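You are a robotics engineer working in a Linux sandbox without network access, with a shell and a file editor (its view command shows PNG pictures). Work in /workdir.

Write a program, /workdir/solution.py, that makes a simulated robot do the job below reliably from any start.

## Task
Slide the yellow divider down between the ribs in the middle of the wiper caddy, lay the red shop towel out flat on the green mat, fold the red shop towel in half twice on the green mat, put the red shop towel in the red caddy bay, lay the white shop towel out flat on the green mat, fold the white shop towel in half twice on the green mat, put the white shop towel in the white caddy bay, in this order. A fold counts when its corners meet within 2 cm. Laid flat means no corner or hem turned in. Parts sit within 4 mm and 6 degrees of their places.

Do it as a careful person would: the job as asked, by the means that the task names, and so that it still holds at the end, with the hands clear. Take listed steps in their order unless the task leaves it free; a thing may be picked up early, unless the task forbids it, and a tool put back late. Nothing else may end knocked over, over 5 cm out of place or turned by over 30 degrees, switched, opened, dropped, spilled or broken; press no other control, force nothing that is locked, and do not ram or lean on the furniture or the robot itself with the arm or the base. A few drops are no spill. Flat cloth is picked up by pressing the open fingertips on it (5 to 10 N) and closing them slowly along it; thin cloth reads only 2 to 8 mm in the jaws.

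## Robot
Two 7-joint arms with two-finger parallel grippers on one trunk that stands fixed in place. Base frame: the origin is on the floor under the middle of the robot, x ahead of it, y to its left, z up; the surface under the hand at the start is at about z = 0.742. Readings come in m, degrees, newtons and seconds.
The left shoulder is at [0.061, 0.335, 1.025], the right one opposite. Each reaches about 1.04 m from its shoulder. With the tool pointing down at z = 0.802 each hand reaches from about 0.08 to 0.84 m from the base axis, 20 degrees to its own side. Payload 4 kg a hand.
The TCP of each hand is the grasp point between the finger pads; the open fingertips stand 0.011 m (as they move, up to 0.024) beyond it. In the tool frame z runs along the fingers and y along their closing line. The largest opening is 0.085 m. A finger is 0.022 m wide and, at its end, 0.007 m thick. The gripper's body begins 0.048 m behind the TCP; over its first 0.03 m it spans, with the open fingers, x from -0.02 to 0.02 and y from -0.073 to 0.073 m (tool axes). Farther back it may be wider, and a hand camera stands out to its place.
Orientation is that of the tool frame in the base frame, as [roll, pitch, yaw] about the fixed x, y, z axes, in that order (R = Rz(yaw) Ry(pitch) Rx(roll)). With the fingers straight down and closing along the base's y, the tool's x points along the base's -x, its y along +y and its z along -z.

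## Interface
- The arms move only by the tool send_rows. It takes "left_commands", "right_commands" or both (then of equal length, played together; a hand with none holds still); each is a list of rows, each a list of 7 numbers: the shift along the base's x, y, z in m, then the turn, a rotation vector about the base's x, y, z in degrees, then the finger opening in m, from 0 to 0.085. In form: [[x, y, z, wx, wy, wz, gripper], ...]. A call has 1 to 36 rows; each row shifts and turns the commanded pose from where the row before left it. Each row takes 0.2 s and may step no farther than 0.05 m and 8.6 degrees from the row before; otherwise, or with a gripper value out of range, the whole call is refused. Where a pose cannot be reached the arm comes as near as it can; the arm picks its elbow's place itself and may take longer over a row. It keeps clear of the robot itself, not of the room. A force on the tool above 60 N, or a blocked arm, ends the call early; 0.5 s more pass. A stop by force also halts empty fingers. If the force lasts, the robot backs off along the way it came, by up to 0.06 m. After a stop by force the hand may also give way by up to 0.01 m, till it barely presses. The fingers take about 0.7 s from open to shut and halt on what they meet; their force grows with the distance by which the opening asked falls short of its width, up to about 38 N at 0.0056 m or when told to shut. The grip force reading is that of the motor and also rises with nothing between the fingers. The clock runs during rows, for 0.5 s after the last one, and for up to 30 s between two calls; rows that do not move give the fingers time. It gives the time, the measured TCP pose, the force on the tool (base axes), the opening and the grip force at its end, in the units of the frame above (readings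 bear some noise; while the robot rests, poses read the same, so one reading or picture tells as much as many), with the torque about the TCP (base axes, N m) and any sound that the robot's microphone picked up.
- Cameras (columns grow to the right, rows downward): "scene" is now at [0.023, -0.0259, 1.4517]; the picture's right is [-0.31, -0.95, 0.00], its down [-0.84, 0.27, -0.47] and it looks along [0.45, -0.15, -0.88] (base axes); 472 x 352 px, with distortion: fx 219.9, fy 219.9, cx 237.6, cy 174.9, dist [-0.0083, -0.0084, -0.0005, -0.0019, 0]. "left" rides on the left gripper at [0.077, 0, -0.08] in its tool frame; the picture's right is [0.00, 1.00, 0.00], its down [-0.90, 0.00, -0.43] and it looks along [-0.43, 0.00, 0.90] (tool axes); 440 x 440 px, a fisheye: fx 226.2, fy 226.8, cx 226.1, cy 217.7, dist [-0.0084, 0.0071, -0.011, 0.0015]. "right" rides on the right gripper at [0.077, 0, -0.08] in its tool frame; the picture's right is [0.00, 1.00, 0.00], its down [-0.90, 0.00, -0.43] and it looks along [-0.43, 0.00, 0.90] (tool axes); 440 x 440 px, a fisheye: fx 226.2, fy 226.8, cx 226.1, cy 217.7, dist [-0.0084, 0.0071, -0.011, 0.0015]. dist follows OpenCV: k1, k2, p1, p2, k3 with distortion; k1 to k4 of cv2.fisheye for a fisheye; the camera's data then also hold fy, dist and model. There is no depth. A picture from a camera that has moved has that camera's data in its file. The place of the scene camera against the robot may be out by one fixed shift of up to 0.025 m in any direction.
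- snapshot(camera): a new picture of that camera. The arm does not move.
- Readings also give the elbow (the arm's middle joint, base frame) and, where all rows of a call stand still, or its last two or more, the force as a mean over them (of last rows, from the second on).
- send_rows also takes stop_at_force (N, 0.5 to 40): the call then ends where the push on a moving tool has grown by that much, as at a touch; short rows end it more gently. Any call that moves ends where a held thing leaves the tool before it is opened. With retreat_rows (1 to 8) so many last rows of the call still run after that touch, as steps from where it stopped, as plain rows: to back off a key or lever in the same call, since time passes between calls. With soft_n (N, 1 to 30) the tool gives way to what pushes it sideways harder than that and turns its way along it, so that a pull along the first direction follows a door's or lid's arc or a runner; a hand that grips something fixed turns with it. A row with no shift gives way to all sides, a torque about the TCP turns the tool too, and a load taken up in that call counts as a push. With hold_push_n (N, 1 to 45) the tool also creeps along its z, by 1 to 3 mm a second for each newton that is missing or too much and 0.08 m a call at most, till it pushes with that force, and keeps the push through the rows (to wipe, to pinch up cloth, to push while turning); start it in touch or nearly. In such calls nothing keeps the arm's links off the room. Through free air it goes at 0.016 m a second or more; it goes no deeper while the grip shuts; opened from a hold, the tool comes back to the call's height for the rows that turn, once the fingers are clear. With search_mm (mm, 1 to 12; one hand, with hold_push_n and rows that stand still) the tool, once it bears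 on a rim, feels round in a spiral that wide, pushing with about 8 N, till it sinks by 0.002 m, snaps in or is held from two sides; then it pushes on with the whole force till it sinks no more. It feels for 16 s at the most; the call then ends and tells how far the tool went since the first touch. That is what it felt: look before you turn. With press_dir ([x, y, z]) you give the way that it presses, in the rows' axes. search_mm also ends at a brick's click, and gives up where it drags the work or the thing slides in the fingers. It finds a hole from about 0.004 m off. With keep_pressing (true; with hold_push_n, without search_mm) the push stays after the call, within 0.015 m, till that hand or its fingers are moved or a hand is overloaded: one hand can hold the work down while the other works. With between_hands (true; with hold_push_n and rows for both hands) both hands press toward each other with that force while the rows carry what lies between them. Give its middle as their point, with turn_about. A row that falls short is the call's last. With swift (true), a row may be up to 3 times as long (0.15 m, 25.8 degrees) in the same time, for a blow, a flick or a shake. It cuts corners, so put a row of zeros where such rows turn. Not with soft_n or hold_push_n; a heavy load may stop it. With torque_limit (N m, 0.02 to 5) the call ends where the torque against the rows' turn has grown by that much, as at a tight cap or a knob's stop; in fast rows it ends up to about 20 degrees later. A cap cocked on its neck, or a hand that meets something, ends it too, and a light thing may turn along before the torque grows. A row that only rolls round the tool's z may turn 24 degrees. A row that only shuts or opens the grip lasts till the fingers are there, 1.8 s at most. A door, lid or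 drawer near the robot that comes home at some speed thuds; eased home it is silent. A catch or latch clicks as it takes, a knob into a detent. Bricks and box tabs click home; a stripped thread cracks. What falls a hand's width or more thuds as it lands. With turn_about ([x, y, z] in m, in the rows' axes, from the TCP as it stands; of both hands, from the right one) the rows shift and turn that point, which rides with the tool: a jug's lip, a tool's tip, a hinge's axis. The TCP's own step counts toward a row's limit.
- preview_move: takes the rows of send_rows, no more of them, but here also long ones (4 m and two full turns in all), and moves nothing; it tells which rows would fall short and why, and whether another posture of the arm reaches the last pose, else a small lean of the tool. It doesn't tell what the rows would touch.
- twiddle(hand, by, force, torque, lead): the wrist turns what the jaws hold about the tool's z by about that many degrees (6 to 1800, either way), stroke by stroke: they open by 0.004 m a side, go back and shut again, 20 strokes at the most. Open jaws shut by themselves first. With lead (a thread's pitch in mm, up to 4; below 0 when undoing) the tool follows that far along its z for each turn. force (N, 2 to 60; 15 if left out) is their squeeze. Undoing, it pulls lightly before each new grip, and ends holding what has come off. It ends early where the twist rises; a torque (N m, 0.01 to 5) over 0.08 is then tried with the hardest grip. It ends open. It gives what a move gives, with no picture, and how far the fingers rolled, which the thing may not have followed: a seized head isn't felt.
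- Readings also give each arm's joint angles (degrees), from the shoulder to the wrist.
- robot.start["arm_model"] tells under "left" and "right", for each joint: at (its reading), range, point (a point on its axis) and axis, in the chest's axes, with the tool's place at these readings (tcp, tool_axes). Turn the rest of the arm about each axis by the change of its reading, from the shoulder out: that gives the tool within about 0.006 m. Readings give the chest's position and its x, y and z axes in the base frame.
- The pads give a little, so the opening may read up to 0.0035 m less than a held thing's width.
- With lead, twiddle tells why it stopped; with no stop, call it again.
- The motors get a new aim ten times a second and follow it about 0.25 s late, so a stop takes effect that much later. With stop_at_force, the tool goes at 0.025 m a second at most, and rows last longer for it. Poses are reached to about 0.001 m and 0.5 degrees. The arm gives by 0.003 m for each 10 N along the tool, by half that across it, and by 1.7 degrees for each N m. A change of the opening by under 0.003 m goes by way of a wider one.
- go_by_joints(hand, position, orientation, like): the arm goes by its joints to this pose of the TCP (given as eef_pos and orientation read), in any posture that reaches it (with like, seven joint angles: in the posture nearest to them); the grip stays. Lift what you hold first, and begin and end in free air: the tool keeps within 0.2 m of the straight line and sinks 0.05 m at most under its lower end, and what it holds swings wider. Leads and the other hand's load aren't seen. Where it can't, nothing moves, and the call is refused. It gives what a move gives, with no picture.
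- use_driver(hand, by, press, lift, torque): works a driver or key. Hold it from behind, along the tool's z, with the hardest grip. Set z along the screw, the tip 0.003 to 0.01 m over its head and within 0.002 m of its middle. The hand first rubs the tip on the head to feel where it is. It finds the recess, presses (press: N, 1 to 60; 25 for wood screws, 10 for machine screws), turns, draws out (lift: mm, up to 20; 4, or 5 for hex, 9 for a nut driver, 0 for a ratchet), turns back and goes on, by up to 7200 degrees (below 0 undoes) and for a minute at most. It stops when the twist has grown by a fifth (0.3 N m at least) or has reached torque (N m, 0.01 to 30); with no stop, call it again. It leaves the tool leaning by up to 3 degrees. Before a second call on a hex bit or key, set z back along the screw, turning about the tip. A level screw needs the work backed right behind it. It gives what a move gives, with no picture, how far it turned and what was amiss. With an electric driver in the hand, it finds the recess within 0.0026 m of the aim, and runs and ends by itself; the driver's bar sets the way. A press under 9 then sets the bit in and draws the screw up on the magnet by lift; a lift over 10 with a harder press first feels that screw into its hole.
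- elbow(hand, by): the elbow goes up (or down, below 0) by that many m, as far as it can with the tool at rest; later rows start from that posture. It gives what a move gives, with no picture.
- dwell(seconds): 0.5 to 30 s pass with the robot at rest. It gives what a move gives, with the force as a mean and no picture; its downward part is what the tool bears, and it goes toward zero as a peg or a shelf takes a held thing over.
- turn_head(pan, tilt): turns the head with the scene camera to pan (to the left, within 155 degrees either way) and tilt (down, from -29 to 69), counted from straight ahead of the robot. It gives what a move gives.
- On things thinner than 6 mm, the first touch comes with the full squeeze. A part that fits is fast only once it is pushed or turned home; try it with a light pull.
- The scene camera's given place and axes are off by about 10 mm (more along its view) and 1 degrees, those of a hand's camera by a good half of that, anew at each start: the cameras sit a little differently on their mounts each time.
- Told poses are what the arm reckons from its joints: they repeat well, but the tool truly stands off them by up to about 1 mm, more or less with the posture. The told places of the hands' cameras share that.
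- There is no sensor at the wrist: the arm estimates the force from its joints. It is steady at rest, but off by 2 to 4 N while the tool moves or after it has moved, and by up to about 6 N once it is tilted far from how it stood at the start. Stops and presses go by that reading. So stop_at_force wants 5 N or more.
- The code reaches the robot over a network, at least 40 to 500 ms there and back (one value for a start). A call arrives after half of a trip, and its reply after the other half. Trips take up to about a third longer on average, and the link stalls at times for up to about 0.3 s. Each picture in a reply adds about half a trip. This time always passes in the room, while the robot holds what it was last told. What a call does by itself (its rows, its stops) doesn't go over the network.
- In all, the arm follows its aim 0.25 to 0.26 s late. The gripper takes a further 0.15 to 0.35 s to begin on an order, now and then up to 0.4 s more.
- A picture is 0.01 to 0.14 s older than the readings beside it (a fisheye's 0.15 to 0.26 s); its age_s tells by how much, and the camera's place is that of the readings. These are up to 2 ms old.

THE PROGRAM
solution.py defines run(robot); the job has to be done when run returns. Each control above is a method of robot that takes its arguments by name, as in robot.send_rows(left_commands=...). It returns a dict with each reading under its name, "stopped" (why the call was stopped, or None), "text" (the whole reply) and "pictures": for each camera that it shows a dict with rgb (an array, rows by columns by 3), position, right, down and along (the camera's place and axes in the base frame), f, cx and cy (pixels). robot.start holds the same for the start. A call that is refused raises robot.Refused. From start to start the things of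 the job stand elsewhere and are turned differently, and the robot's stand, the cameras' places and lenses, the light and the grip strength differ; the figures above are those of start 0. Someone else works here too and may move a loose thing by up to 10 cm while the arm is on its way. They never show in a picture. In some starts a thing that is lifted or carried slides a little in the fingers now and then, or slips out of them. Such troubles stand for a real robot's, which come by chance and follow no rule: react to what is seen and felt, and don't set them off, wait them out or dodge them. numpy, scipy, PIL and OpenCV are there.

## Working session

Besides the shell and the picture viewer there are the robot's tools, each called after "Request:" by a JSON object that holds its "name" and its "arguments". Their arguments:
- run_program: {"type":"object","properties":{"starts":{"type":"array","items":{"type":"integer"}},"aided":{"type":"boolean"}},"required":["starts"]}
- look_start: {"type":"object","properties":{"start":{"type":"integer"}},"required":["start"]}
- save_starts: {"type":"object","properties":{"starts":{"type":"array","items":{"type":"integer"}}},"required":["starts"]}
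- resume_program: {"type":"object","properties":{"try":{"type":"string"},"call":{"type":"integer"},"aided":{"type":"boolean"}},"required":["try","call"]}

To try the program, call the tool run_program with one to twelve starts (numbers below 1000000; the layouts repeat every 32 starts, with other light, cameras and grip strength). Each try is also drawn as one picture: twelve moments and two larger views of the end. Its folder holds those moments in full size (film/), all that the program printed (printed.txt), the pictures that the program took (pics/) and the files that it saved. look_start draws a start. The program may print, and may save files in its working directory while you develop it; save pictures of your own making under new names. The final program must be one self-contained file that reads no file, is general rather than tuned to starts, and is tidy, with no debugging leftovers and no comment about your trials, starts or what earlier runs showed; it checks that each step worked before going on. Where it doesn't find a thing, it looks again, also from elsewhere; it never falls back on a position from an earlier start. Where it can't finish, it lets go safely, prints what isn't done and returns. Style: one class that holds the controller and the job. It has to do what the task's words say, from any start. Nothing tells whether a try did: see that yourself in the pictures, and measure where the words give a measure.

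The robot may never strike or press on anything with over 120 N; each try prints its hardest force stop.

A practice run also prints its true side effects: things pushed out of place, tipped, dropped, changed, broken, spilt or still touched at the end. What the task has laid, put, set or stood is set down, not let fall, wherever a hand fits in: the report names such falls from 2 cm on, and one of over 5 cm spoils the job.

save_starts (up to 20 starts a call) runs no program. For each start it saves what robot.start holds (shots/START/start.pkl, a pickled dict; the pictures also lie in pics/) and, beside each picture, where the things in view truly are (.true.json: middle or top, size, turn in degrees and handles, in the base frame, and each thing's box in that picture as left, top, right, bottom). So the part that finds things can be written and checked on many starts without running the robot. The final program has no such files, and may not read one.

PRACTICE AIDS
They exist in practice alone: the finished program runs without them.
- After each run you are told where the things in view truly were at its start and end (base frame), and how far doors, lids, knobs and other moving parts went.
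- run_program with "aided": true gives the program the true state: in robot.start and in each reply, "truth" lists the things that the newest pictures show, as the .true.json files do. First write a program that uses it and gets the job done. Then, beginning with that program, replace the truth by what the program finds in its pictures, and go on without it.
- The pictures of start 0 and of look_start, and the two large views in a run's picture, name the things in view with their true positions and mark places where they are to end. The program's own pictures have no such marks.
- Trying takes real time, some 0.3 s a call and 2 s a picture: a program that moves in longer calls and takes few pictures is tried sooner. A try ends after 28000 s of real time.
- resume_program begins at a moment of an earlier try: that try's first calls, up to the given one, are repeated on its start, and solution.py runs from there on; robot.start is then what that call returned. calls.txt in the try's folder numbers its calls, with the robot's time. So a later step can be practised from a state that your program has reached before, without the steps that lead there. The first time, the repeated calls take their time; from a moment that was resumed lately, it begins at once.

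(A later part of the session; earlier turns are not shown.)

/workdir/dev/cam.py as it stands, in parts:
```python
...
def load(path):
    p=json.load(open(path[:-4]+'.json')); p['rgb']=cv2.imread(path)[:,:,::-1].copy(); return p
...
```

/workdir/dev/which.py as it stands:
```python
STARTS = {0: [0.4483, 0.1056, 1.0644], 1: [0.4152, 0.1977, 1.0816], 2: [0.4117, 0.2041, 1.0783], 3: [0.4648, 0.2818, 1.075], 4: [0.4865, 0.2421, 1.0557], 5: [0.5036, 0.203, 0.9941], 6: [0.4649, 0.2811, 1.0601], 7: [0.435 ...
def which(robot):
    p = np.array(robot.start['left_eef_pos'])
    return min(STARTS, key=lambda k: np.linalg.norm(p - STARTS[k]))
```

View /workdir/pics/m.png

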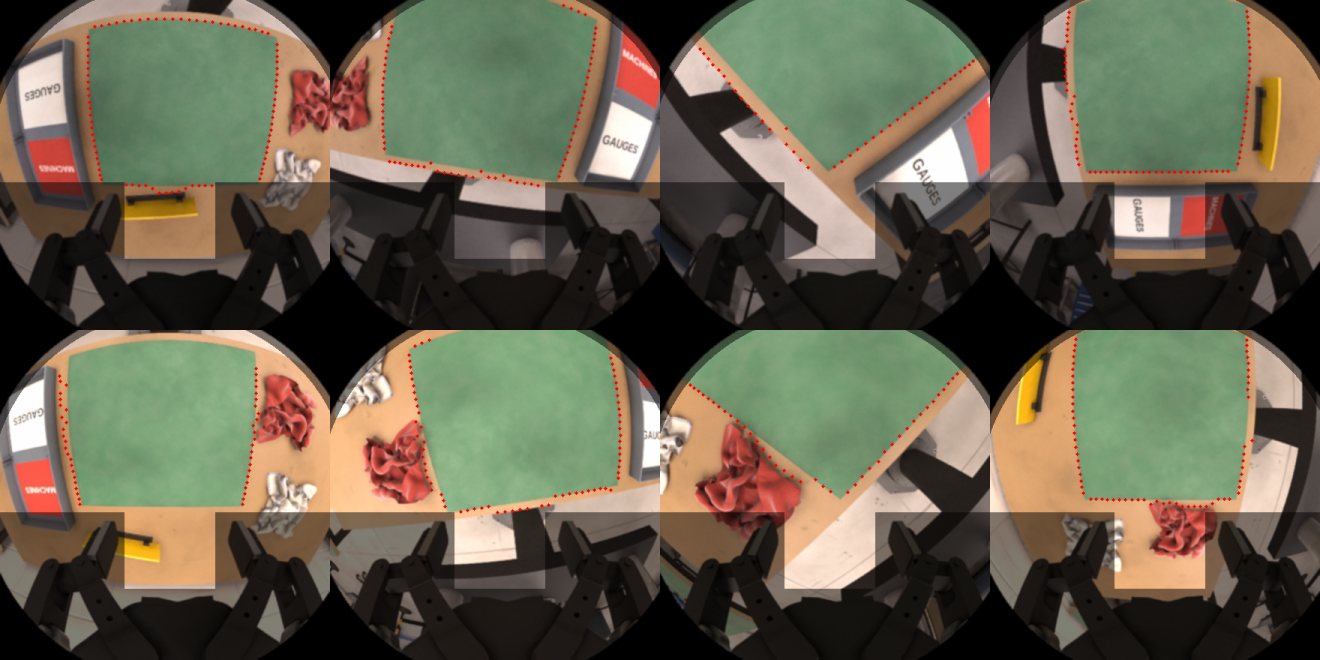

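```bash
cd /workdir && ls && ls src dev && cat mk.sh && cat src/00_head.py src/10_motion.py
```

```text
__pycache__
crop.py
dev
mk.sh
mont.py
pics
runs
shots
show_truth.py
solution.py
src
start0
dev:
cam.py
colors.py
devbase.py
e1.py
e2.py
e3.py
e4.py
e5.py
e6.py
lib0.py
off.py
reach.py
which.py

src:
00_head.py
10_motion.py
20_camera.py
30_mat.py
#!/bin/bash
# mk.sh experiment-files...
cd /workdir; cat src/[0-8]*.py dev/devbase.py dev/which.py "$@" > solution.py; python3 -m py_compile solution.py; date
"""Fits the divider into the wiper caddy, then spreads, folds and stows both shop towels."""
import itertools

import cv2
import numpy as np
from scipy.optimize import least_squares
from scipy.spatial.transform import Rotation

HANDS = ("left", "right")
SIDE = {"left": 1.0, "right": -1.0}
OTHER = {"left": "right", "right": "left"}

# The robot (m). A pose is [x, y, z, yaw, lean x, lean y, opening]: the yaw turns the hand that
# points straight down, and the lean (degrees) tips its wrist toward +x or +y.
SHOULDER = np.array([0.06, 0.33, 1.025])
WRIST_TO_TCP = 0.31
WRIST_RANGE = (0.28, 0.715)
POINTING_DOWN = Rotation.from_euler("xyz", [180, 0, 180], degrees=True)
OPEN = 0.085
FINGERTIP = 0.024

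# The things (m).
MAT_Z = 0.742
TABLE_Z = MAT_Z - 0.002
TRAVEL_Z = MAT_Z + 0.13
MAT_SIZE = np.array([0.36, 0.396])
TOWEL_SIDE = 0.295
DIVIDER_LENGTH, DIVIDER_HEIGHT, DIVIDER_THICKNESS = 0.194, 0.06, 0.006
CADDY_FLOOR_Z = TABLE_Z + 0.004
CADDY_RIM_Z = TABLE_Z + 0.045
BAY_OFFSET = 0.1

# Colours as log(R/G) and log(B/G), counted from the table top's.
TABLE_TINT = np.array([0.2, -0.28])
TINTS = {"table": (0.0, 0.0), "green": (-0.57, 0.04), "red": (0.5, 0.22),
         "white": (-0.18, 0.26), "yellow": (0.03, -0.8)}


class TowelJob:
    """Moves the two arms, reads their cameras and does the job step by step.

    A step that goes wrong raises RuntimeError; the caller makes the hands safe and tries again.
    """

    def __init__(self, robot):
        self.robot = robot
        self.now = robot.start
        self.aim = {hand: self.measured(hand, 0.0, OPEN) for hand in HANDS}
        self.mount_error = {hand: np.zeros(6) for hand in HANDS}
        self.mat = None
        self.caddy = None

    # ------------------------------------------------------------------ poses

    @staticmethod
    def rotation(pose):
        lean = Rotation.from_rotvec([-pose[5], pose[4], 0.0], degrees=True)
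        return lean * Rotation.from_euler("z", pose[3], degrees=True) * POINTING_DOWN

    @staticmethod
    def unit(degrees):
        return np.array([np.cos(np.radians(degrees)), np.sin(np.radians(degrees))])

    @staticmethod
    def bearing(vector):
        return float(np.degrees(np.arctan2(vector[1], vector[0])))

    @staticmethod
    def nearest_turn(angle, to, period=360.0):
        return angle + period * np.round((to - angle) / period)

    @staticmethod
    def altered(pose, by=(0.0, 0.0, 0.0), z=None, gap=None):
        pose = np.array(pose, float)
        pose[:len(by)] += by
        if z is not None:
            pose[2] = z
        if gap is not None:
            pose[6] = gap
        return pose

    def pose_of(self, at, rotation, near_yaw, gap):
        up = -rotation.apply([0.0, 0.0, 1.0])
        lean = np.degrees(np.arccos(np.clip(up[2], -1, 1))) * up[:2] / (np.hypot(*up[:2]) + 1e-12)
        pose = np.r_[at, 0.0, lean, gap]
        yaw = (self.rotation(pose).inv() * rotation).as_rotvec(degrees=True)[2]
        pose[3] = self.nearest_turn(-yaw, near_yaw)
        return pose

    def measured(self, hand, near_yaw=None, gap=None):
        rotation = Rotation.from_euler("xyz", self.now[hand + "_orientation"], degrees=True)
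        if near_yaw is None:
            near_yaw, gap = self.aim[hand][3], self.aim[hand][6]
        return self.pose_of(self.now[hand + "_eef_pos"], rotation, near_yaw, gap)

    def overreach(self, hand, pose):
        """How far the wrist of this pose lies outside the range that the arm serves."""
        wrist = pose[:3] - self.rotation(pose).apply([0.0, 0.0, WRIST_TO_TCP])
        distance = np.linalg.norm(wrist - SHOULDER * [1.0, SIDE[hand], 1.0])
        return max(distance - WRIST_RANGE[1], WRIST_RANGE[0] - distance, 0.0)

    def reach(self, hand, at, yaw, gap, lean=(0.0, 0.0)):
        """The pose with the fingertips where an upright hand at `at` has them, leaning to reach."""
        inward = SHOULDER[:2] * [1.0, SIDE[hand]] - np.asarray(at[:2])
        inward /= np.linalg.norm(inward)
        poses = []
        for more in sorted(range(-20, 46), key=abs):
            pose = np.r_[at, yaw, lean + more * inward, gap]
            pose[:3] -= self.rotation(pose).apply([0.0, 0.0, FINGERTIP]) + [0.0, 0.0, FINGERTIP]
            if not self.overreach(hand, pose):
                return pose
            poses.append(pose)
        return min(poses, key=lambda pose: self.overreach(hand, pose))

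    def gap(self, hand):
        return self.now[hand + "_finger_gap"]

    def force(self, hand):
        return np.array(self.now[hand + "_wrist_force"])

    # ------------------------------------------------------------------ moving

    def plan(self, legs):
        """Cuts legs into rows of poses. A leg holds a pose for each hand that moves, and may hold
        `step` (m a row), `rows` (the least number) and `ramp` (the opening changes gradually)."""
        hands = [hand for hand in HANDS if any(hand in leg for leg in legs)]
        tracks = {hand: [self.aim[hand]] for hand in hands}
        for leg in legs:
            ends = {hand: (tracks[hand][-1], leg.get(hand, tracks[hand][-1])) for hand in hands}
            count = leg.get("rows", 1)
            for start, end in ends.values():
                turn = abs(end[3] - start[3]) + np.linalg.norm(end[4:6] - start[4:6])
                count = max(count, np.linalg.norm(end[:3] - start[:3]) / leg.get("step", 0.045),
                            turn / 8.2)
            count = int(np.ceil(count))
            for hand, (start, end) in ends.items():
                for pose in np.linspace(start, end, count + 1)[1:]:
                    tracks[hand].append(pose if leg.get("ramp") else self.altered(pose, gap=end[6]))
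        return tracks

    def rows_of(self, track):
        return [[*map(float, end[:3] - start[:3]),
                 *map(float, (self.rotation(end) * self.rotation(start).inv()).as_rotvec(degrees=True)),
                 float(np.clip(end[6], 0.0, OPEN))] for start, end in zip(track, track[1:])]

    def attempt(self, *legs, **options):
        """Plays the legs, and tells whether they were played to their end."""
        tracks = self.plan(legs)
        for first in range(0, len(next(iter(tracks.values()))) - 1, 36):
            parts = {hand: track[first:first + 37] for hand, track in tracks.items()}
            rows = {hand + "_commands": self.rows_of(part) for hand, part in parts.items()}
            self.now = self.robot.send_rows(**rows, **options)
            cut = bool(self.now["stopped"]) or "out of reach" in self.now["text"]
            for hand, part in parts.items():
                self.follow(hand, part, cut, "hold_push_n" in options)
            if cut:
                return False
        return True

    def follow(self, hand, track, cut, pushed):
        """Keeps the aim in step with the robot's own commanded pose."""
        if cut:
            here = np.array(self.now[hand + "_eef_pos"])
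            rotation = Rotation.from_euler("xyz", self.now[hand + "_orientation"], degrees=True)
            reached = min(track, key=lambda pose: np.linalg.norm(pose[:3] - here)
                          + 0.1 * (self.rotation(pose) * rotation.inv()).magnitude())
            self.aim[hand] = self.measured(hand, reached[3], reached[6])
            return
        self.aim[hand] = track[-1].copy()
        actual = self.measured(hand)
        if pushed:
            self.aim[hand][2] = actual[2] - 0.0003 * self.force(hand)[2]
        elif np.linalg.norm(self.force(hand)) < 3.5:
            if np.linalg.norm(actual[:3] - self.aim[hand][:3]) > 0.002:
                self.aim[hand][:3] = actual[:3]
            if np.linalg.norm(actual[3:6] - self.aim[hand][3:6]) > 0.8:
                self.aim[hand][3:6] = actual[3:6]

    def move(self, *legs, **options):
        if not self.attempt(*legs, **options):
            raise RuntimeError(self.now["stopped"] or "a pose was out of reach")

    def parking(self, hand):
        """A pose out of the other arm's way."""
        return self.reach(hand, [0.45, 0.55 * SIDE[hand], MAT_Z + 0.27], 90.0 * SIDE[hand], OPEN)

    def fly(self, settle=0, **goals):
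        """Takes empty hands to their goals, rising clear of the things on the table first."""
        low = [hand for hand in goals if self.aim[hand][2] < TRAVEL_Z - 0.01]
        legs = [{hand: self.altered(self.aim[hand], z=TRAVEL_Z) for hand in low}] if low else []
        legs.append({hand: self.altered(goal, z=max(goal[2], TRAVEL_Z)) for hand, goal in goals.items()})
        if any(goal[2] < TRAVEL_Z for goal in goals.values()):
            legs.append({**goals, "step": 0.03})
        if settle:
            legs.append({**goals, "rows": settle})
        self.move(*legs)
```

```bash
cd /workdir && cat src/20_camera.py src/30_mat.py
```

```text
    # ------------------------------------------------------------------ cameras

    def shoot(self, camera):
        return self.view_of(camera, self.robot.snapshot(camera=camera)["pictures"][camera])

    def view_of(self, camera, picture):
        """A picture with its camera's place, the pixels that show the room, and their tints."""
        view = dict(picture, camera=camera,
                    axes=np.array([picture["right"], picture["down"], picture["along"]], float))
        rgb = cv2.GaussianBlur(np.asarray(picture["rgb"], np.float32), (0, 0), 0.7)
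        rows, columns = np.indices(rgb.shape[:2])
        free = np.ones(rgb.shape[:2], bool)
        if camera != "scene":
            window = self.gap(camera) * 1300 - 50
            free = (rows < 243) | ((np.abs(columns - picture["cx"]) < window) & (rows < 345))
            free &= np.hypot(columns - picture["cx"], rows - picture["cy"]) < 240
        view["image"], view["free"] = rgb, free
        view["table"] = self.table_colour(view)
        return view

    @staticmethod
    def tint(rgb):
        logs = np.log(np.maximum(rgb, 0.0) + 3.0)
        return logs[..., [0, 2]] - logs[..., [1]]

    def table_colour(self, view):
        """The table top's colour in this picture, the reference for all other colours."""
        rgb = view["image"][view["free"] & (view["image"][..., 1] > 50)]
        tints, centre = self.tint(rgb), TABLE_TINT
        for radius in (0.2, 0.12, 0.08):
            near = np.linalg.norm(tints - centre, axis=1) < radius
            if near.sum() < 200:
                return 130.0 * np.exp([centre[0], 0.0, centre[1]])
            centre = np.median(tints[near], axis=0)
        return np.median(rgb[near], axis=0)

    def placed(self, view, error=None):
        """The camera's place and axes, with the error of its mount taken out."""
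        if error is None:
            error = self.mount_error.get(view["camera"], np.zeros(6))
        return (view["position"] + error[:3] @ view["axes"],
                Rotation.from_rotvec(error[3:]).as_matrix() @ view["axes"])

    def project(self, view, points):
        position, axes = self.placed(view)
        x, y, z = np.moveaxis((np.asarray(points, float) - position) @ axes.T, -1, 0)
        k = view["dist"]
        if view["model"] == "fisheye":
            radius = np.hypot(x, y) + 1e-12
            angle = np.arctan2(radius, z)
            scale = angle * np.polyval([k[3], k[2], k[1], k[0], 1.0], angle ** 2) / radius
        else:
            z = np.maximum(z, 1e-6)
            scale = np.polyval([k[1], k[0], 1.0], np.minimum((x * x + y * y) / z ** 2, 2.5)) / z
        return np.stack([view["cx"] + view["f"] * x * scale, view["cy"] + view["fy"] * y * scale], -1)

    def rays(self, view, pixels, error=None):
        """The place of a hand's camera and the directions in which it sees these pixels."""
        position, axes = self.placed(view, error)
        offset = (np.asarray(pixels, float) - [view["cx"], view["cy"]]) / [view["f"], view["fy"]]
        radius = np.linalg.norm(offset, axis=-1, keepdims=True) + 1e-12
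        angle, k = radius, view["dist"]
        for _ in range(5):
            angle = radius / np.polyval([k[3], k[2], k[1], k[0], 1.0], angle ** 2)
        return position, np.concatenate([offset / radius * np.sin(angle), np.cos(angle)], -1) @ axes

    def on_level(self, view, pixels, z, error=None):
        position, directions = self.rays(view, pixels, error)
        return position[:2] + directions[..., :2] * (z - position[2]) / directions[..., 2:]

    def sample(self, view, points):
        """Colours (over the table's) at a 2D array of points, and where the picture shows them."""
        u, v = np.moveaxis(self.project(view, points).astype(np.float32), -1, 0)
        rgb = cv2.remap(view["image"], u, v, cv2.INTER_LINEAR)
        seen = cv2.remap(view["free"].astype(np.uint8), u, v, cv2.INTER_NEAREST) > 0
        return rgb * (130.0 / view["table"]), seen

    def top_view(self, view, centre, half, z, cell):
        """The picture as a map of the level z: its colours, what is seen, and the cells' places."""
        steps = np.arange(-half, half, cell)
        places = np.stack(np.meshgrid(centre[0] + steps, centre[1] + steps, indexing="ij"), -1)
        rgb, seen = self.sample(view, np.dstack([places, np.full(places.shape[:2], z)]))
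        return rgb, seen, places

    def mask_of(self, rgb, colour):
        tints = self.tint(rgb)
        distances = np.stack([np.linalg.norm(tints - tint, axis=-1) for tint in TINTS.values()])
        return (distances.argmin(axis=0) == list(TINTS).index(colour)) & (rgb.max(axis=-1) > 40)

    @staticmethod
    def patches(mask, least=1):
        """The connected parts of a mask with their holes filled, the largest first."""
        contours, _ = cv2.findContours(mask.astype(np.uint8), cv2.RETR_EXTERNAL, cv2.CHAIN_APPROX_NONE)
        contours = sorted((c for c in contours if cv2.contourArea(c) >= least),
                          key=cv2.contourArea, reverse=True)
        return [cv2.drawContours(np.zeros(mask.shape, np.uint8), [c], -1, 1, -1) > 0 for c in contours]

    def box_of(self, points, near_turn=0.0):
        """Middle, size and turn of the least rectangle round the points, turned about as given."""
        _, _, turn = cv2.minAreaRect(np.asarray(points, np.float32) * 1000)
        turn = self.nearest_turn(turn, near_turn, 90.0)
        axes = np.array([self.unit(turn), self.unit(turn + 90)])
        low, high = (points @ axes.T).min(axis=0), (points @ axes.T).max(axis=0)
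        return (low + high) / 2 @ axes, high - low, turn

    def edge_pixels(self, view, start, end, outward, colour, span, count=24):
        """Pixels on the border of a coloured face, sought within `span` of a line in the room."""
        offsets = np.linspace(-span, span, 61)
        line = np.linspace(start, end, count)
        points = line[:, None] + offsets[None, :, None] * np.asarray(outward)
        rgb, seen = self.sample(view, points)
        inside = self.mask_of(rgb, colour)
        found = []
        for k in np.flatnonzero(seen.all(axis=1) & inside[:, :5].all(axis=1)):
            near, far = rgb[k, :5].mean(axis=0), rgb[k, -5:].mean(axis=0)
            contrast = np.linalg.norm(far - near)
            if contrast < 25:
                continue
            share = (rgb[k] - near) @ (far - near) / contrast ** 2
            past = int(np.argmax(share > 0.5))
            if 5 < past < 56:
                part = (0.5 - share[past - 1]) / (share[past] - share[past - 1])
                found.append(points[k, past - 1] + part * (points[k, past] - points[k, past - 1]))
        return self.project(view, np.reshape(found, (-1, 3)))

    def looking_at(self, hand, target, height, yaw=None):
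        """The pose whose camera stands `height` above the mat's level, over the target."""
        yaw = 90.0 * SIDE[hand] if yaw is None else yaw
        at = np.asarray(target[:2]) + (0.077 - 0.03 * height) * self.unit(yaw)
        return self.reach(hand, [*at, MAT_Z + height - 0.08], yaw, OPEN)

    # ------------------------------------------------------------------ the mat

    def mat_in(self, view):
        """Middle and turn of the green patch that best matches the mat, or None."""
        cell = 0.005
        rgb, seen, places = self.top_view(view, (0.6, 0.0), 0.7, MAT_Z, cell)
        table = self.mask_of(rgb, "table") & seen
        for patch in self.patches(self.mask_of(rgb, "green") & seen, 0.4 * MAT_SIZE.prod() / cell ** 2):
            middle, size, turn = self.box_of(places[patch])
            rim = (cv2.dilate(patch.astype(np.uint8), np.ones((7, 7))) > 0) & ~patch & seen
            if np.abs(size - MAT_SIZE).max() < 0.05 and table[rim].mean() > 0.4:
                return np.r_[middle, turn]
        return None

    def find_mat(self):
        for camera in ("scene", "right", "left"):
            self.mat = self.mat_in(self.view_of(camera, self.robot.start["pictures"][camera]))
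            if self.mat is not None:
                return
        for hand, y in itertools.product(("right", "left"), (0.1, -0.05, 0.3)):
            self.fly(**{hand: self.looking_at(hand, (0.52, y * SIDE[hand]), 0.42),
                        OTHER[hand]: self.parking(OTHER[hand])})
            for camera in (hand, "scene"):
                self.mat = self.mat_in(self.shoot(camera))
                if self.mat is not None:
                    return
        raise RuntimeError("the green mat was not found")

    def on_mat(self, ahead, left):
        return self.mat[:2] + ahead * self.unit(self.mat[2]) + left * self.unit(self.mat[2] + 90)

    def mat_edges(self, view, span):
        """For each side of the mat (far, left, near, right), the pixels of its edge."""
        edges = []
        for side in range(4):
            outward = np.r_[self.unit(self.mat[2] + 90 * side), 0.0]
            along = np.r_[self.unit(self.mat[2] + 90 * side + 90), 0.0] * 0.45 * MAT_SIZE[1 - side % 2]
            middle = np.r_[self.mat[:2], MAT_Z] + outward * MAT_SIZE[side % 2] / 2
            edges.append(self.edge_pixels(view, middle - along, middle + along, outward, "green", span))
        return edges

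    def calibrate(self, hand):
        """Finds how the hand's camera sits on its mount, from several views of the mat's edges."""
        views = []
        for yaw, height, ahead, aside in ((0, 0.33, -0.03, 0.03), (170, 0.3, -0.02, 0.05),
                                          (130, 0.22, -0.1, 0.12), (90, 0.33, 0.0, 0.03)):
            pose = self.looking_at(hand, self.on_mat(ahead, aside * SIDE[hand]), height, yaw * SIDE[hand])
            self.fly(settle=2, **{hand: pose, OTHER[hand]: self.parking(OTHER[hand])})
            views.append(self.shoot(hand))
            if len(views) == 1 and self.mat_in(views[0]) is not None:
                self.mat = self.mat_in(views[0])
        self.fit_mount(hand, views)

    def fit_mount(self, hand, views):
        size = MAT_SIZE
        for span in (0.02, 0.008):
            edges = [self.mat_edges(view, span) for view in views]
            if sum(len(pixels) >= 5 for sides in edges for pixels in sides) < 9:
                raise RuntimeError("too little of the mat's edge was seen")

            def misfit(guess):
                parts = [guess[:3] * 0.03, guess[3:6] * 0.02]
                for view, sides in zip(views, edges):
                    for side, pixels in enumerate(sides):
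                        points = self.on_level(view, pixels, MAT_Z, guess[:6]) - guess[6:8]
                        parts.append(points @ self.unit(guess[8] + 90 * side) - guess[9 + side % 2] / 2)
                return np.concatenate(parts) * 1000

            fit = least_squares(misfit, np.r_[self.mount_error[hand], self.mat, size],
                                loss="soft_l1", f_scale=0.4, x_scale="jac")
            self.mount_error[hand], self.mat, size = fit.x[:6], fit.x[6:9], fit.x[9:]
        return fit
```

```bash
cd /workdir && cat dev/devbase.py dev/off.py dev/which.py dev/e6.py dev/cam.py mont.py crop.py
```

```text
import time, traceback, pickle
np.set_printoptions(precision=4, suppress=True, linewidth=220)


class Spy:
    """Counts and logs the robot's calls."""
    def __init__(s, robot, log):
        s._r = robot; s._log = log; s.n = 0; s.start = robot.start; s.Refused = robot.Refused; s.truth = {}; s.t = 0
        s.see(robot.start)
    def see(s, r):
        for t in r.get('truth', []) or []:
            s.truth[t['name']] = t
    def __getattr__(s, name):
        f = getattr(s._r, name)
        def call(**kw):
            r = f(**kw); s.n += 1; s.see(r); s.t = r.get('t', s.t)
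            if name != 'snapshot' and 't' in r:
                import inspect
                who = [x.function for x in inspect.stack(0)[1:7] if x.function not in ('attempt', 'move', 'call')][:2]
                out = f"[{s.n}] t={r['t']} {'<'.join(who)}"
                for h in HANDS:
                    if h + '_commands' in kw or kw.get('hand') == h:
                        out += f" | {h[0]}{len(kw.get(h + '_commands', []))} {r[h+'_eef_pos']} F={r[h+'_wrist_force']} gap={r[h+'_finger_gap']*1000:.1f} g={r[h+'_grasp_force']} j7={r[h+'_joint angles'][6]:.0f}"
                extra = [l for l in r['text'].split('\n') if not l.startswith(('t:', 'left_', 'right_', 'chest', 'head', 'left joints allow', 'right joints allow', 'stops so far'))]
                s._log(out, *(['!!'] + extra if extra else []))
            return r
        return call


class Dev(TowelJob):
    def __init__(s, robot):
        s.logf = open('log.txt', 'w')
        spy = Spy(robot, s.log)
        if 'left_eef_pos' not in robot.start:
            spy.start = spy.dwell(seconds=0.5)
        super().__init__(spy)
        s.shots = 0
    def log(s, *a):
        print(*a, file=s.logf, flush=True)
    def resume(s):
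        for h in HANDS:
            g = 0.0 if s.now[h + '_grasp_force'] > 6 else min(OPEN, s.gap(h))
            s.aim[h] = s.measured(h, SIDE[h] * (145 - s.now[h + '_joint angles'][6]), g)
    def shoot(s, camera):
        v = super().shoot(camera)
        s.keep(v)
        return v
    def keep(s, v):
        import inspect
        who = inspect.stack(0)[2].function
        d = {k: x for k, x in v.items() if k not in ('image', 'free')}
        d.update(truth=dict(s.robot.truth), mount=dict(s.mount_error), mat=s.mat, caddy=s.caddy, gaps={h: s.gap(h) for h in HANDS}, aim={h: s.aim[h].copy() for h in HANDS}, now={k: x for k, x in s.now.items() if k not in ('pictures', 'truth', 'text')}, who=who)
        pickle.dump(d, open(f'v{s.robot.n:04d}_{v["camera"]}_{who}.pkl', 'wb'))
        s.log(f'[{s.robot.n}] shoot', v['camera'], who)
    def T(s, name):
        return s.robot.truth.get(name)
    def tw(s, name, tag=''):
        t = s.T(name + ' shop towel')
        if t:
            s.log('   TRUTH', tag, name, t['own_corners'], 'open', t['lies_open'], 'top', t['top_z'])
            return np.array(t['own_corners'])
"""Offline access to the job class."""
import glob, pickle, sys, numpy as np, cv2
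np.set_printoptions(precision=4, suppress=True, linewidth=200)
ns={}
exec(compile(''.join(open(f).read() for f in sorted(glob.glob('/workdir/src/[0-8]*.py'))),'src','exec'),ns)
globals().update({k:v for k,v in ns.items() if not k.startswith('__')})
class R: pass
def job(start=0):
    r=R(); r.start=pickle.load(open(f'/workdir/shots/{start}/start.pkl','rb')); return TowelJob(r)
def loadv(path):
    d=pickle.load(open(path,'rb')); j=job(); j.mount_error=dict(d['mount']); j.mat=d['mat']; j.caddy=d['caddy']; j.now=d['now']; j.aim=d['aim']
    return j,j.view_of(d['camera'],d)
def sheet(ims,cols,size=None,out='/workdir/pics/m.png',labels=None):
    ims=[np.clip(i,0,255).astype(np.uint8) for i in ims]
    if size: ims=[cv2.resize(i,(size,int(size*i.shape[0]/i.shape[1])),interpolation=cv2.INTER_AREA if i.shape[1]>size else cv2.INTER_CUBIC) for i in ims]
    h=max(i.shape[0] for i in ims); w=max(i.shape[1] for i in ims)
    W=np.zeros((h*((len(ims)+cols-1)//cols),w*cols,3),np.uint8)
    for k,i in enumerate(ims):
        i=np.ascontiguousarray(i)
        if labels: cv2.putText(i,str(labels[k]),(2,12),0,0.42,(255,255,0),1,cv2.LINE_AA)
        W[h*(k//cols):h*(k//cols)+i.shape[0],w*(k%cols):w*(k%cols)+i.shape[1]]=i
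    cv2.imwrite(out,W[:,:,::-1])
STARTS = {0: [0.4483, 0.1056, 1.0644], 1: [0.4152, 0.1977, 1.0816], 2: [0.4117, 0.2041, 1.0783], 3: [0.4648, 0.2818, 1.075], 4: [0.4865, 0.2421, 1.0557], 5: [0.5036, 0.203, 0.9941], 6: [0.4649, 0.2811, 1.0601], 7: [0.4351, 0.15, 1.0672], 8: [0.5326, 0.1048, 1.007], 9: [0.505, 0.2755, 1.0309], 10: [0.507, 0.1956, 1.0284], 11: [0.4424, 0.1254, 1.0382], 12: [0.4249, 0.1749, 1.0634], 13: [0.4826, 0.2495, 1.0455], 14: [0.5162, 0.3409, 0.9929], 15: [0.5327, 0.1052, 1.0098], 16: [0.4899, 0.2349, 1.0527], 17: [0.422, 0.1827, 1.0804], 18: [0.5272, 0.1305, 0.9813], 19: [0.4273, 0.169, 1.0799], 20: [0.4764, 0.2627, 1.0024], 21: [0.5089, 0.1896, 0.9987], 22: [0.4901, 0.2345, 1.0525], 23: [0.3744, 0.0352, 1.012], 24: [0.5093, 0.1885, 1.0417], 25: [0.5026, 0.2041, 1.0075], 26: [0.4301, 0.1629, 1.0677], 27: [0.4487, 0.1005, 1.0349], 28: [0.5146, 0.1744, 1.0076], 29: [0.4425, 0.1242, 1.0508], 30: [0.4855, 0.2443, 1.05], 31: [0.469, 0.2756, 1.0458]}
def which(robot):
    p = np.array(robot.start['left_eef_pos'])
    return min(STARTS, key=lambda k: np.linalg.norm(p - STARTS[k]))


def run(robot):
    j = Dev(robot)
    k = which(robot)
    try:
        j.find_mat(); j.log('mat', j.mat, j.T('green mat'))
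        for h in ('left', 'right'):
            j.calibrate(h); j.log('cal', h, j.mount_error[h], j.mat)
        d = j.T('yellow divider'); c = np.array(d['centre']); u = j.unit(d['yaw'] + 180)
        bay = np.array(j.T('red caddy bay')['top']); slot = bay[:2] - [0.1, 0]
        j.fly(settle=2, right=j.looking_at('right', c[:2] - [0.08, 0], 0.25)); j.shoot('right')
        j.fly(settle=2, right=j.looking_at('right', slot, 0.22)); j.shoot('right')
        best = None
        for mis in np.arange(0, -30, -1.0):
            for t in range(0, 50, 5):
                yaw = d['yaw'] + mis
                off = -0.03 * t / 45
                pose = np.r_[c[:2] + u * off, 0.804 - 0.0 + 0.004, yaw, j.unit(yaw) * t, 0.04]
                if best is None and j.overreach('right', pose) < 0.008: best = pose, mis, t, off
        pose, mis, t, off = best
        j.log('grasp', best)
        j.fly(right=j.altered(pose, by=-j.rotation(pose).apply([0, 0, 0.06])))
        j.shoot('right')
        j.move(dict(right=pose, step=0.015)); j.shoot('right')
        j.move(dict(right=j.altered(pose, gap=0.0), rows=6, ramp=True)); j.shoot('right')
        j.log(j.T('yellow divider'), j.T('divider rest'))
        j.move(dict(right=j.altered(pose, by=[0, 0, 0.03], gap=0), step=0.008)); j.shoot('right')
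        j.log(j.T('yellow divider'), j.T('divider rest'))
        dx = {0: 0, 2: 0.001, 7: 0.002, 8: -0.002, 23: 0.003, 30: 0}[k]
        goal = np.r_[slot + [dx, off], pose[2] + 0.05, -90, j.unit(-90) * t, 0]
        show = np.r_[j.on_mat(0.0, -0.03), pose[2] + 0.06, -90, j.unit(-90) * t, 0]
        j.move(dict(right=j.altered(pose, by=[-0.03, 0, 0.06], gap=0), step=0.02), dict(right=show, step=0.03))
        j.fly(settle=2, left=j.reach('left', [show[0] - 0.1, show[1] + 0.12, 0.86], 20, OPEN)); j.shoot('left'); j.shoot('right')
        j.log(j.T('yellow divider'), j.T('divider rest'))
        j.move(dict(right=goal, step=0.03), dict(rows=2)); j.shoot('right')
        j.log(j.T('yellow divider'), j.T('wiper caddy'))
        ok = j.attempt(dict(right=j.altered(goal, by=[0, 0, -0.053]), step=0.004), stop_at_force=10); j.shoot('right')
        j.log(j.T('yellow divider'), j.T('wiper caddy'))
        if j.aim['right'][2] > pose[2] + 0.02:
            j.attempt(dict(right=j.aim['right'], rows=4), hold_push_n=10, search_mm=5, press_dir=[0, 0, -1]); j.shoot('right')
            j.log(j.T('yellow divider'), j.T('wiper caddy'))
        j.move(dict(right=j.altered(j.aim['right'], gap=0.04), rows=3))
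        j.fly(settle=2, right=j.looking_at('right', slot, 0.22)); j.shoot('right')
        j.log(j.T('yellow divider'), j.T('wiper caddy'))
    except Exception:
        j.log(traceback.format_exc())
import numpy as np, cv2, json, pickle
def load(path):
    p=json.load(open(path[:-4]+'.json')); p['rgb']=cv2.imread(path)[:,:,::-1].copy(); return p
def project(p,P):
    A=np.array([p['right'],p['down'],p['along']]); c=(np.asarray(P,float)-np.array(p['position']))@A.T
    x,y,z=c[...,0],c[...,1],c[...,2]; k=p['dist']
    if p['model']=='fisheye':
        r=np.hypot(x,y)+1e-9; t=np.arctan2(r,z); d=t*(1+k[0]*t**2+k[1]*t**4+k[2]*t**6+k[3]*t**8)/r
        return np.stack([p['cx']+p['f']*x*d,p['cy']+p['fy']*y*d],-1)
    x,y=x/z,y/z; r=x*x+y*y; d=1+k[0]*r+k[1]*r*r+k[4]*r**3
    return np.stack([p['cx']+p['f']*(x*d+2*k[2]*x*y+k[3]*(r+2*x*x)),p['cy']+p['fy']*(y*d+k[2]*(r+2*y*y)+2*k[3]*x*y)],-1)
def truth(s):
    T={}
    for c in ['scene','left','right']:
        for t in json.load(open(f'/workdir/shots/{s}/pics/000_{c}.true.json'))['things']: T[t['name']]=t
    return T
import sys
from PIL import Image, ImageDraw
def mont(files,out,cols=2,size=800):
    ims=[Image.open(f).convert('RGB') for f in files]
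    rows=(len(ims)+cols-1)//cols
    h=max(int(size*i.height/i.width) for i in ims)
    W=Image.new('RGB',(size*cols,h*rows))
    for k,(im,f) in enumerate(zip(ims,files)):
        im=im.resize((size,int(size*im.height/im.width)),Image.BICUBIC)
        ImageDraw.Draw(im).text((3,3),f.split('/')[-1][:-4],fill=(255,255,0))
        W.paste(im,(size*(k%cols),h*(k//cols)))
    W.save(out)
if __name__=='__main__':
    mont(sys.argv[3:],'/workdir/pics/m.png',int(sys.argv[1]),int(sys.argv[2]))
import sys,glob,os
from PIL import Image, ImageDraw
# usage: crop.py rundir cols size x0 y0 x1 y1 [names...]
d=sys.argv[1]; cols=int(sys.argv[2]); size=int(sys.argv[3]); box=tuple(map(int,sys.argv[4:8]))
fs=[f'{d}/pics/{n}.png' for n in sys.argv[8:]] or [f for f in sorted(glob.glob(d+'/pics/*.png')) if 'scene' not in f and '000_' not in f]
h=int(size*(box[3]-box[1])/(box[2]-box[0]))
W=Image.new('RGB',(size*cols,h*((len(fs)+cols-1)//cols)))
for k,f in enumerate(fs):
    im=Image.open(f).convert('RGB').crop(box).resize((size,h),Image.BICUBIC)
    ImageDraw.Draw(im).text((3,3),os.path.basename(f)[:-4],fill=(255,255,0))
    W.paste(im,(size*(k%cols),h*(k//cols)))
W.save('/workdir/pics/m.png')
```

```bash
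cd /workdir && ls runs runs/010_start0 runs/010_start7 && cat runs/010_start7/log.txt | cut -c1-330 | head -70; cat shots/0/pics/000_scene.true.json | python3 -c "import json,sys; d=json.load(sys.stdin); [print(t) for t in d['things']]"
```

```text
runs:
002_start1
004_start0
005_start0
006_start1
006_start5
007_start1
008_start1
009_start0
009_start1
009_start13
009_start17
009_start5
009_start9
010_start0
010_start2
010_start23
010_start30
010_start7
010_start8

runs/010_start0:
calls.txt
film
film.png
log.txt
pics
printed.txt
solution.py
v0002_left_calibrate.pkl
v0004_left_calibrate.pkl
v0006_left_calibrate.pkl
v0008_left_calibrate.pkl
v0010_right_calibrate.pkl
v0012_right_calibrate.pkl
v0014_right_calibrate.pkl
v0016_right_calibrate.pkl

runs/010_start7:
calls.txt
film
film.png
log.txt
pics
printed.txt
solution.py
v0002_left_calibrate.pkl
v0004_left_calibrate.pkl
v0006_left_calibrate.pkl
v0008_left_calibrate.pkl
v0010_right_calibrate.pkl
v0012_right_calibrate.pkl
v0014_right_calibrate.pkl
v0016_right_calibrate.pkl
v0018_right_run.pkl
v0020_right_run.pkl
v0022_right_run.pkl
v0024_right_run.pkl
v0026_right_run.pkl
v0028_right_run.pkl
mat [ 0.605  -0.0725  0.    ] {'name': 'green mat', 'top': [0.583, -0.09, 0.742], 'size': [0.396, 0.36], 'yaw': -90.0}
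[1] t=3.4 fly<calibrate | l13 [0.6391, -0.0415, 0.9925] F=[-0.9, 1.5, -0.8] gap=85.1 g=0.2 j7=139 | r13 [0.4492, -0.5497, 1.0117] F=[1.0, 0.7, -1.0] gap=85.1 g=0.2 j7=95
[2] shoot left calibrate
[3] t=10.1 fly<calibrate | l24 [0.4946, -0.0217, 0.9614] F=[0.6, 0.5, -1.1] gap=85.1 g=0.1 j7=-30 | r24 [0.4492, -0.5495, 1.0118] F=[1.0, 0.8, -1.1] gap=85.1 g=0.2 j7=95
[4] shoot left calibrate
[5] t=13.3 fly<calibrate | l7 [0.4364, 0.09, 0.8818] F=[0.5, 0.6, 0.6] gap=85.1 g=0.1 j7=10 | r7 [0.4491, -0.5499, 1.0116] F=[2.0, 0.6, -0.9] gap=85.1 g=0.0 j7=95
[6] shoot left calibrate
[7] t=16.5 fly<calibrate | l7 [0.5814, 0.0136, 0.9918] F=[0.6, 2.4, -1.9] gap=85.1 g=0.0 j7=51 | r7 [0.4491, -0.55, 1.0117] F=[1.6, -0.3, -0.2] gap=85.1 g=0.0 j7=95
[8] shoot left calibrate
cal left [-0.0096  0.002  -0.0026  0.0027 -0.007   0.0054] [ 0.5836 -0.091   0.0727]
[9] t=21.8 fly<calibrate | l15 [0.4486, 0.549, 1.0113] F=[0.0, 0.7, 0.6] gap=85.1 g=0.1 j7=114 | r15 [0.6195, -0.1206, 0.9919] F=[1.6, 0.0, -1.7] gap=85.1 g=0.0 j7=135
[10] shoot right calibrate
[11] t=28.1 fly<calibrate | l23 [0.4485, 0.5488, 1.0109] F=[0.3, -0.6, -1.0] gap=85.1 g=0.0 j7=114 | r23 [0.4978, -0.1478, 0.9628] F=[2.7, 0.7, -1.7] gap=85.1 g=0.1 j7=-27
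[12] shoot right calibrate
[13] t=31.4 fly<calibrate | l7 [0.4509, 0.5497, 1.0118] F=[-1.2, 1.3, -0.1] gap=85.1 g=0.0 j7=113 | r7 [0.4394, -0.2603, 0.8829] F=[1.3, 1.8, 0.1] gap=85.1 g=0.0 j7=15
[14] shoot right calibrate
[15] t=34.6 fly<calibrate | l7 [0.4504, 0.55, 1.0121] F=[-0.2, 0.9, -0.1] gap=85.1 g=0.0 j7=114 | r7 [0.585, -0.183, 0.9926] F=[-0.1, 0.2, -1.9] gap=85.1 g=0.1 j7=53
[16] shoot right calibrate
cal right [-0.0028 -0.     -0.0029 -0.0037 -0.004  -0.0089] [ 0.5828 -0.0888  0.0355]
[17] t=38.3 fly<run | r8 [0.7812, -0.2823, 0.9123] F=[1.5, -0.8, -0.9] gap=85.1 g=0.2 j7=76
[18] shoot right run
[19] t=41.7 fly<run | r8 [0.6198, -0.4943, 0.8824] F=[1.7, -0.4, -1.5] gap=85.1 g=0.1 j7=82
[20] shoot right run
grasp (array([   0.8603,   -0.2438,    0.808 , -114.    ,  -18.3031,  -41.1095,    0.04  ]), np.float64(-17.0), 45, -0.029999999999999995)
[21] t=45.7 fly<run | r10 [0.8438, -0.2805, 0.8501] F=[4.1, 0.0, -0.4] gap=39.9 g=0.0 j7=75
[22] shoot right run
[23] t=48.5 run<<module> | r4 [0.8608, -0.2414, 0.8079] F=[2.0, -0.4, -0.5] gap=39.9 g=0.0 j7=76
[24] shoot right run
[25] t=57.0 run<<module> | r6 [0.8603, -0.2437, 0.8083] F=[3.4, -0.3, 0.1] gap=6.1 g=2.9 j7=76
[26] shoot right run
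{'name': 'yellow divider', 'centre': [0.873, -0.218, 0.774], 'size': [0.194, 0.006, 0.06], 'yaw': -115.0, 'tilt': 0, 'foot_top_z': [0.744, 0.804]} {'name': 'divider rest', 'centre': [0.873, -0.217, 0.751], 'size': [0.15, 0.04, 0.022], 'yaw': -115.0, 'tilt': 0, 'foot_top_z': [0.74, 0.762]}
[27] t=59.5 run<<module> | r4 [0.8603, -0.2444, 0.8383] F=[5.2, 1.5, -2.6] gap=6.1 g=2.4 j7=75
[28] shoot right run
{'name': 'yellow divider', 'centre': [0.873, -0.218, 0.804], 'size': [0.194, 0.006, 0.06], 'yaw': -115.0, 'tilt': 0, 'foot_top_z': [0.774, 0.834]} {'name': 'divider rest', 'centre': [0.873, -0.217, 0.751], 'size': [0.15, 0.04, 0.022], 'yaw': -115.0, 'tilt': 0, 'foot_top_z': [0.74, 0.762]}
[29] t=64.2 run<<module> | r13 [0.5933, -0.1241, 0.8695] F=[4.5, 0.9, -1.5] gap=0.0 g=21.2 j7=72 !! stopped in row 13 (right hand): the held thing left the tool; the commanded pose is now the measured one
Traceback (most recent call last):
  File "solution.py", line 501, in run
    j.move(dict(right=j.altered(pose, by=[-0.03, 0, 0.06], gap=0), step=0.02), dict(right=show, step=0.03))
    ~~~~~~^^^^^^^^^^^^^^^^^^^^^^^^^^^^^^^^^^^^^^^^^^^^^^^^^^^^^^^^^^^^^^^^^^^^^^^^^^^^^^^^^^^^^^^^^^^^^^^^^
  File "solution.py", line 181, in move
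    raise RuntimeError(self.now["stopped"] or "a pose was out of reach")
RuntimeError: stopped in row 13 (right hand): the held thing left the tool; the commanded pose is now the measured one

{'name': 'yellow divider', 'centre': [0.709, -0.208, 0.774], 'size': [0.194, 0.006, 0.06], 'yaw': -84.0, 'tilt': 0, 'foot_top_z': [0.744, 0.804], 'box': [206, 89, 249, 113]}
{'name': 'red shop towel', 'centre': [0.43, 0.181, 0.754], 'corners': [[0.352, 0.239, 0.746], [0.383, 0.097, 0.749], [0.532, 0.128, 0.741], [0.481, 0.27, 0.741]], 'top_z': 0.783, 'own_corners': [[0.352, 0.239, 0.746], [0.381, 0.156, 0.766], [0.532, 0.128, 0.741], [0.481, 0.27, 0.741]], 'lies_open': 0.28, 'box': [119, 159, 172, 208]}
{'name': 'green mat', 'top': [0.483, -0.14, 0.742], 'size': [0.396, 0.36], 'yaw': -90.0}
{'name': 'red caddy bay', 'top': [0.62, -0.475, 0.744], 'size': [0.192, 0.188], 'yaw': -90.0}
{'name': 'white shop towel', 'centre': [0.657, 0.178, 0.751], 'corners': [[0.567, 0.087, 0.741], [0.718, 0.078, 0.741], [0.767, 0.245, 0.741], [0.593, 0.271, 0.753]], 'top_z': 0.773, 'own_corners': [[0.567, 0.087, 0.741], [0.718, 0.078, 0.741], [0.767, 0.245, 0.741], [0.629, 0.257, 0.759]], 'lies_open': 0.33, 'box': [116, 116, 166, 153]}
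{'name': 'white caddy bay', 'top': [0.42, -0.475, 0.744], 'size': [0.192, 0.188], 'yaw': -90.0}
{'name': 'wiper caddy', 'centre': [0.52, -0.475, 0.762], 'size': [0.204, 0.4, 0.045], 'yaw': -90.0, 'tilt': 0, 'foot_top_z': [0.74, 0.785], 'box': [262, 81, 352, 169]}
{'name': 'divider rest', 'centre': [0.709, -0.208, 0.751], 'size': [0.15, 0.04, 0.022], 'yaw': -84.0, 'tilt': 0, 'foot_top_z': [0.74, 0.762], 'box': [212, 100, 245, 115]}
```

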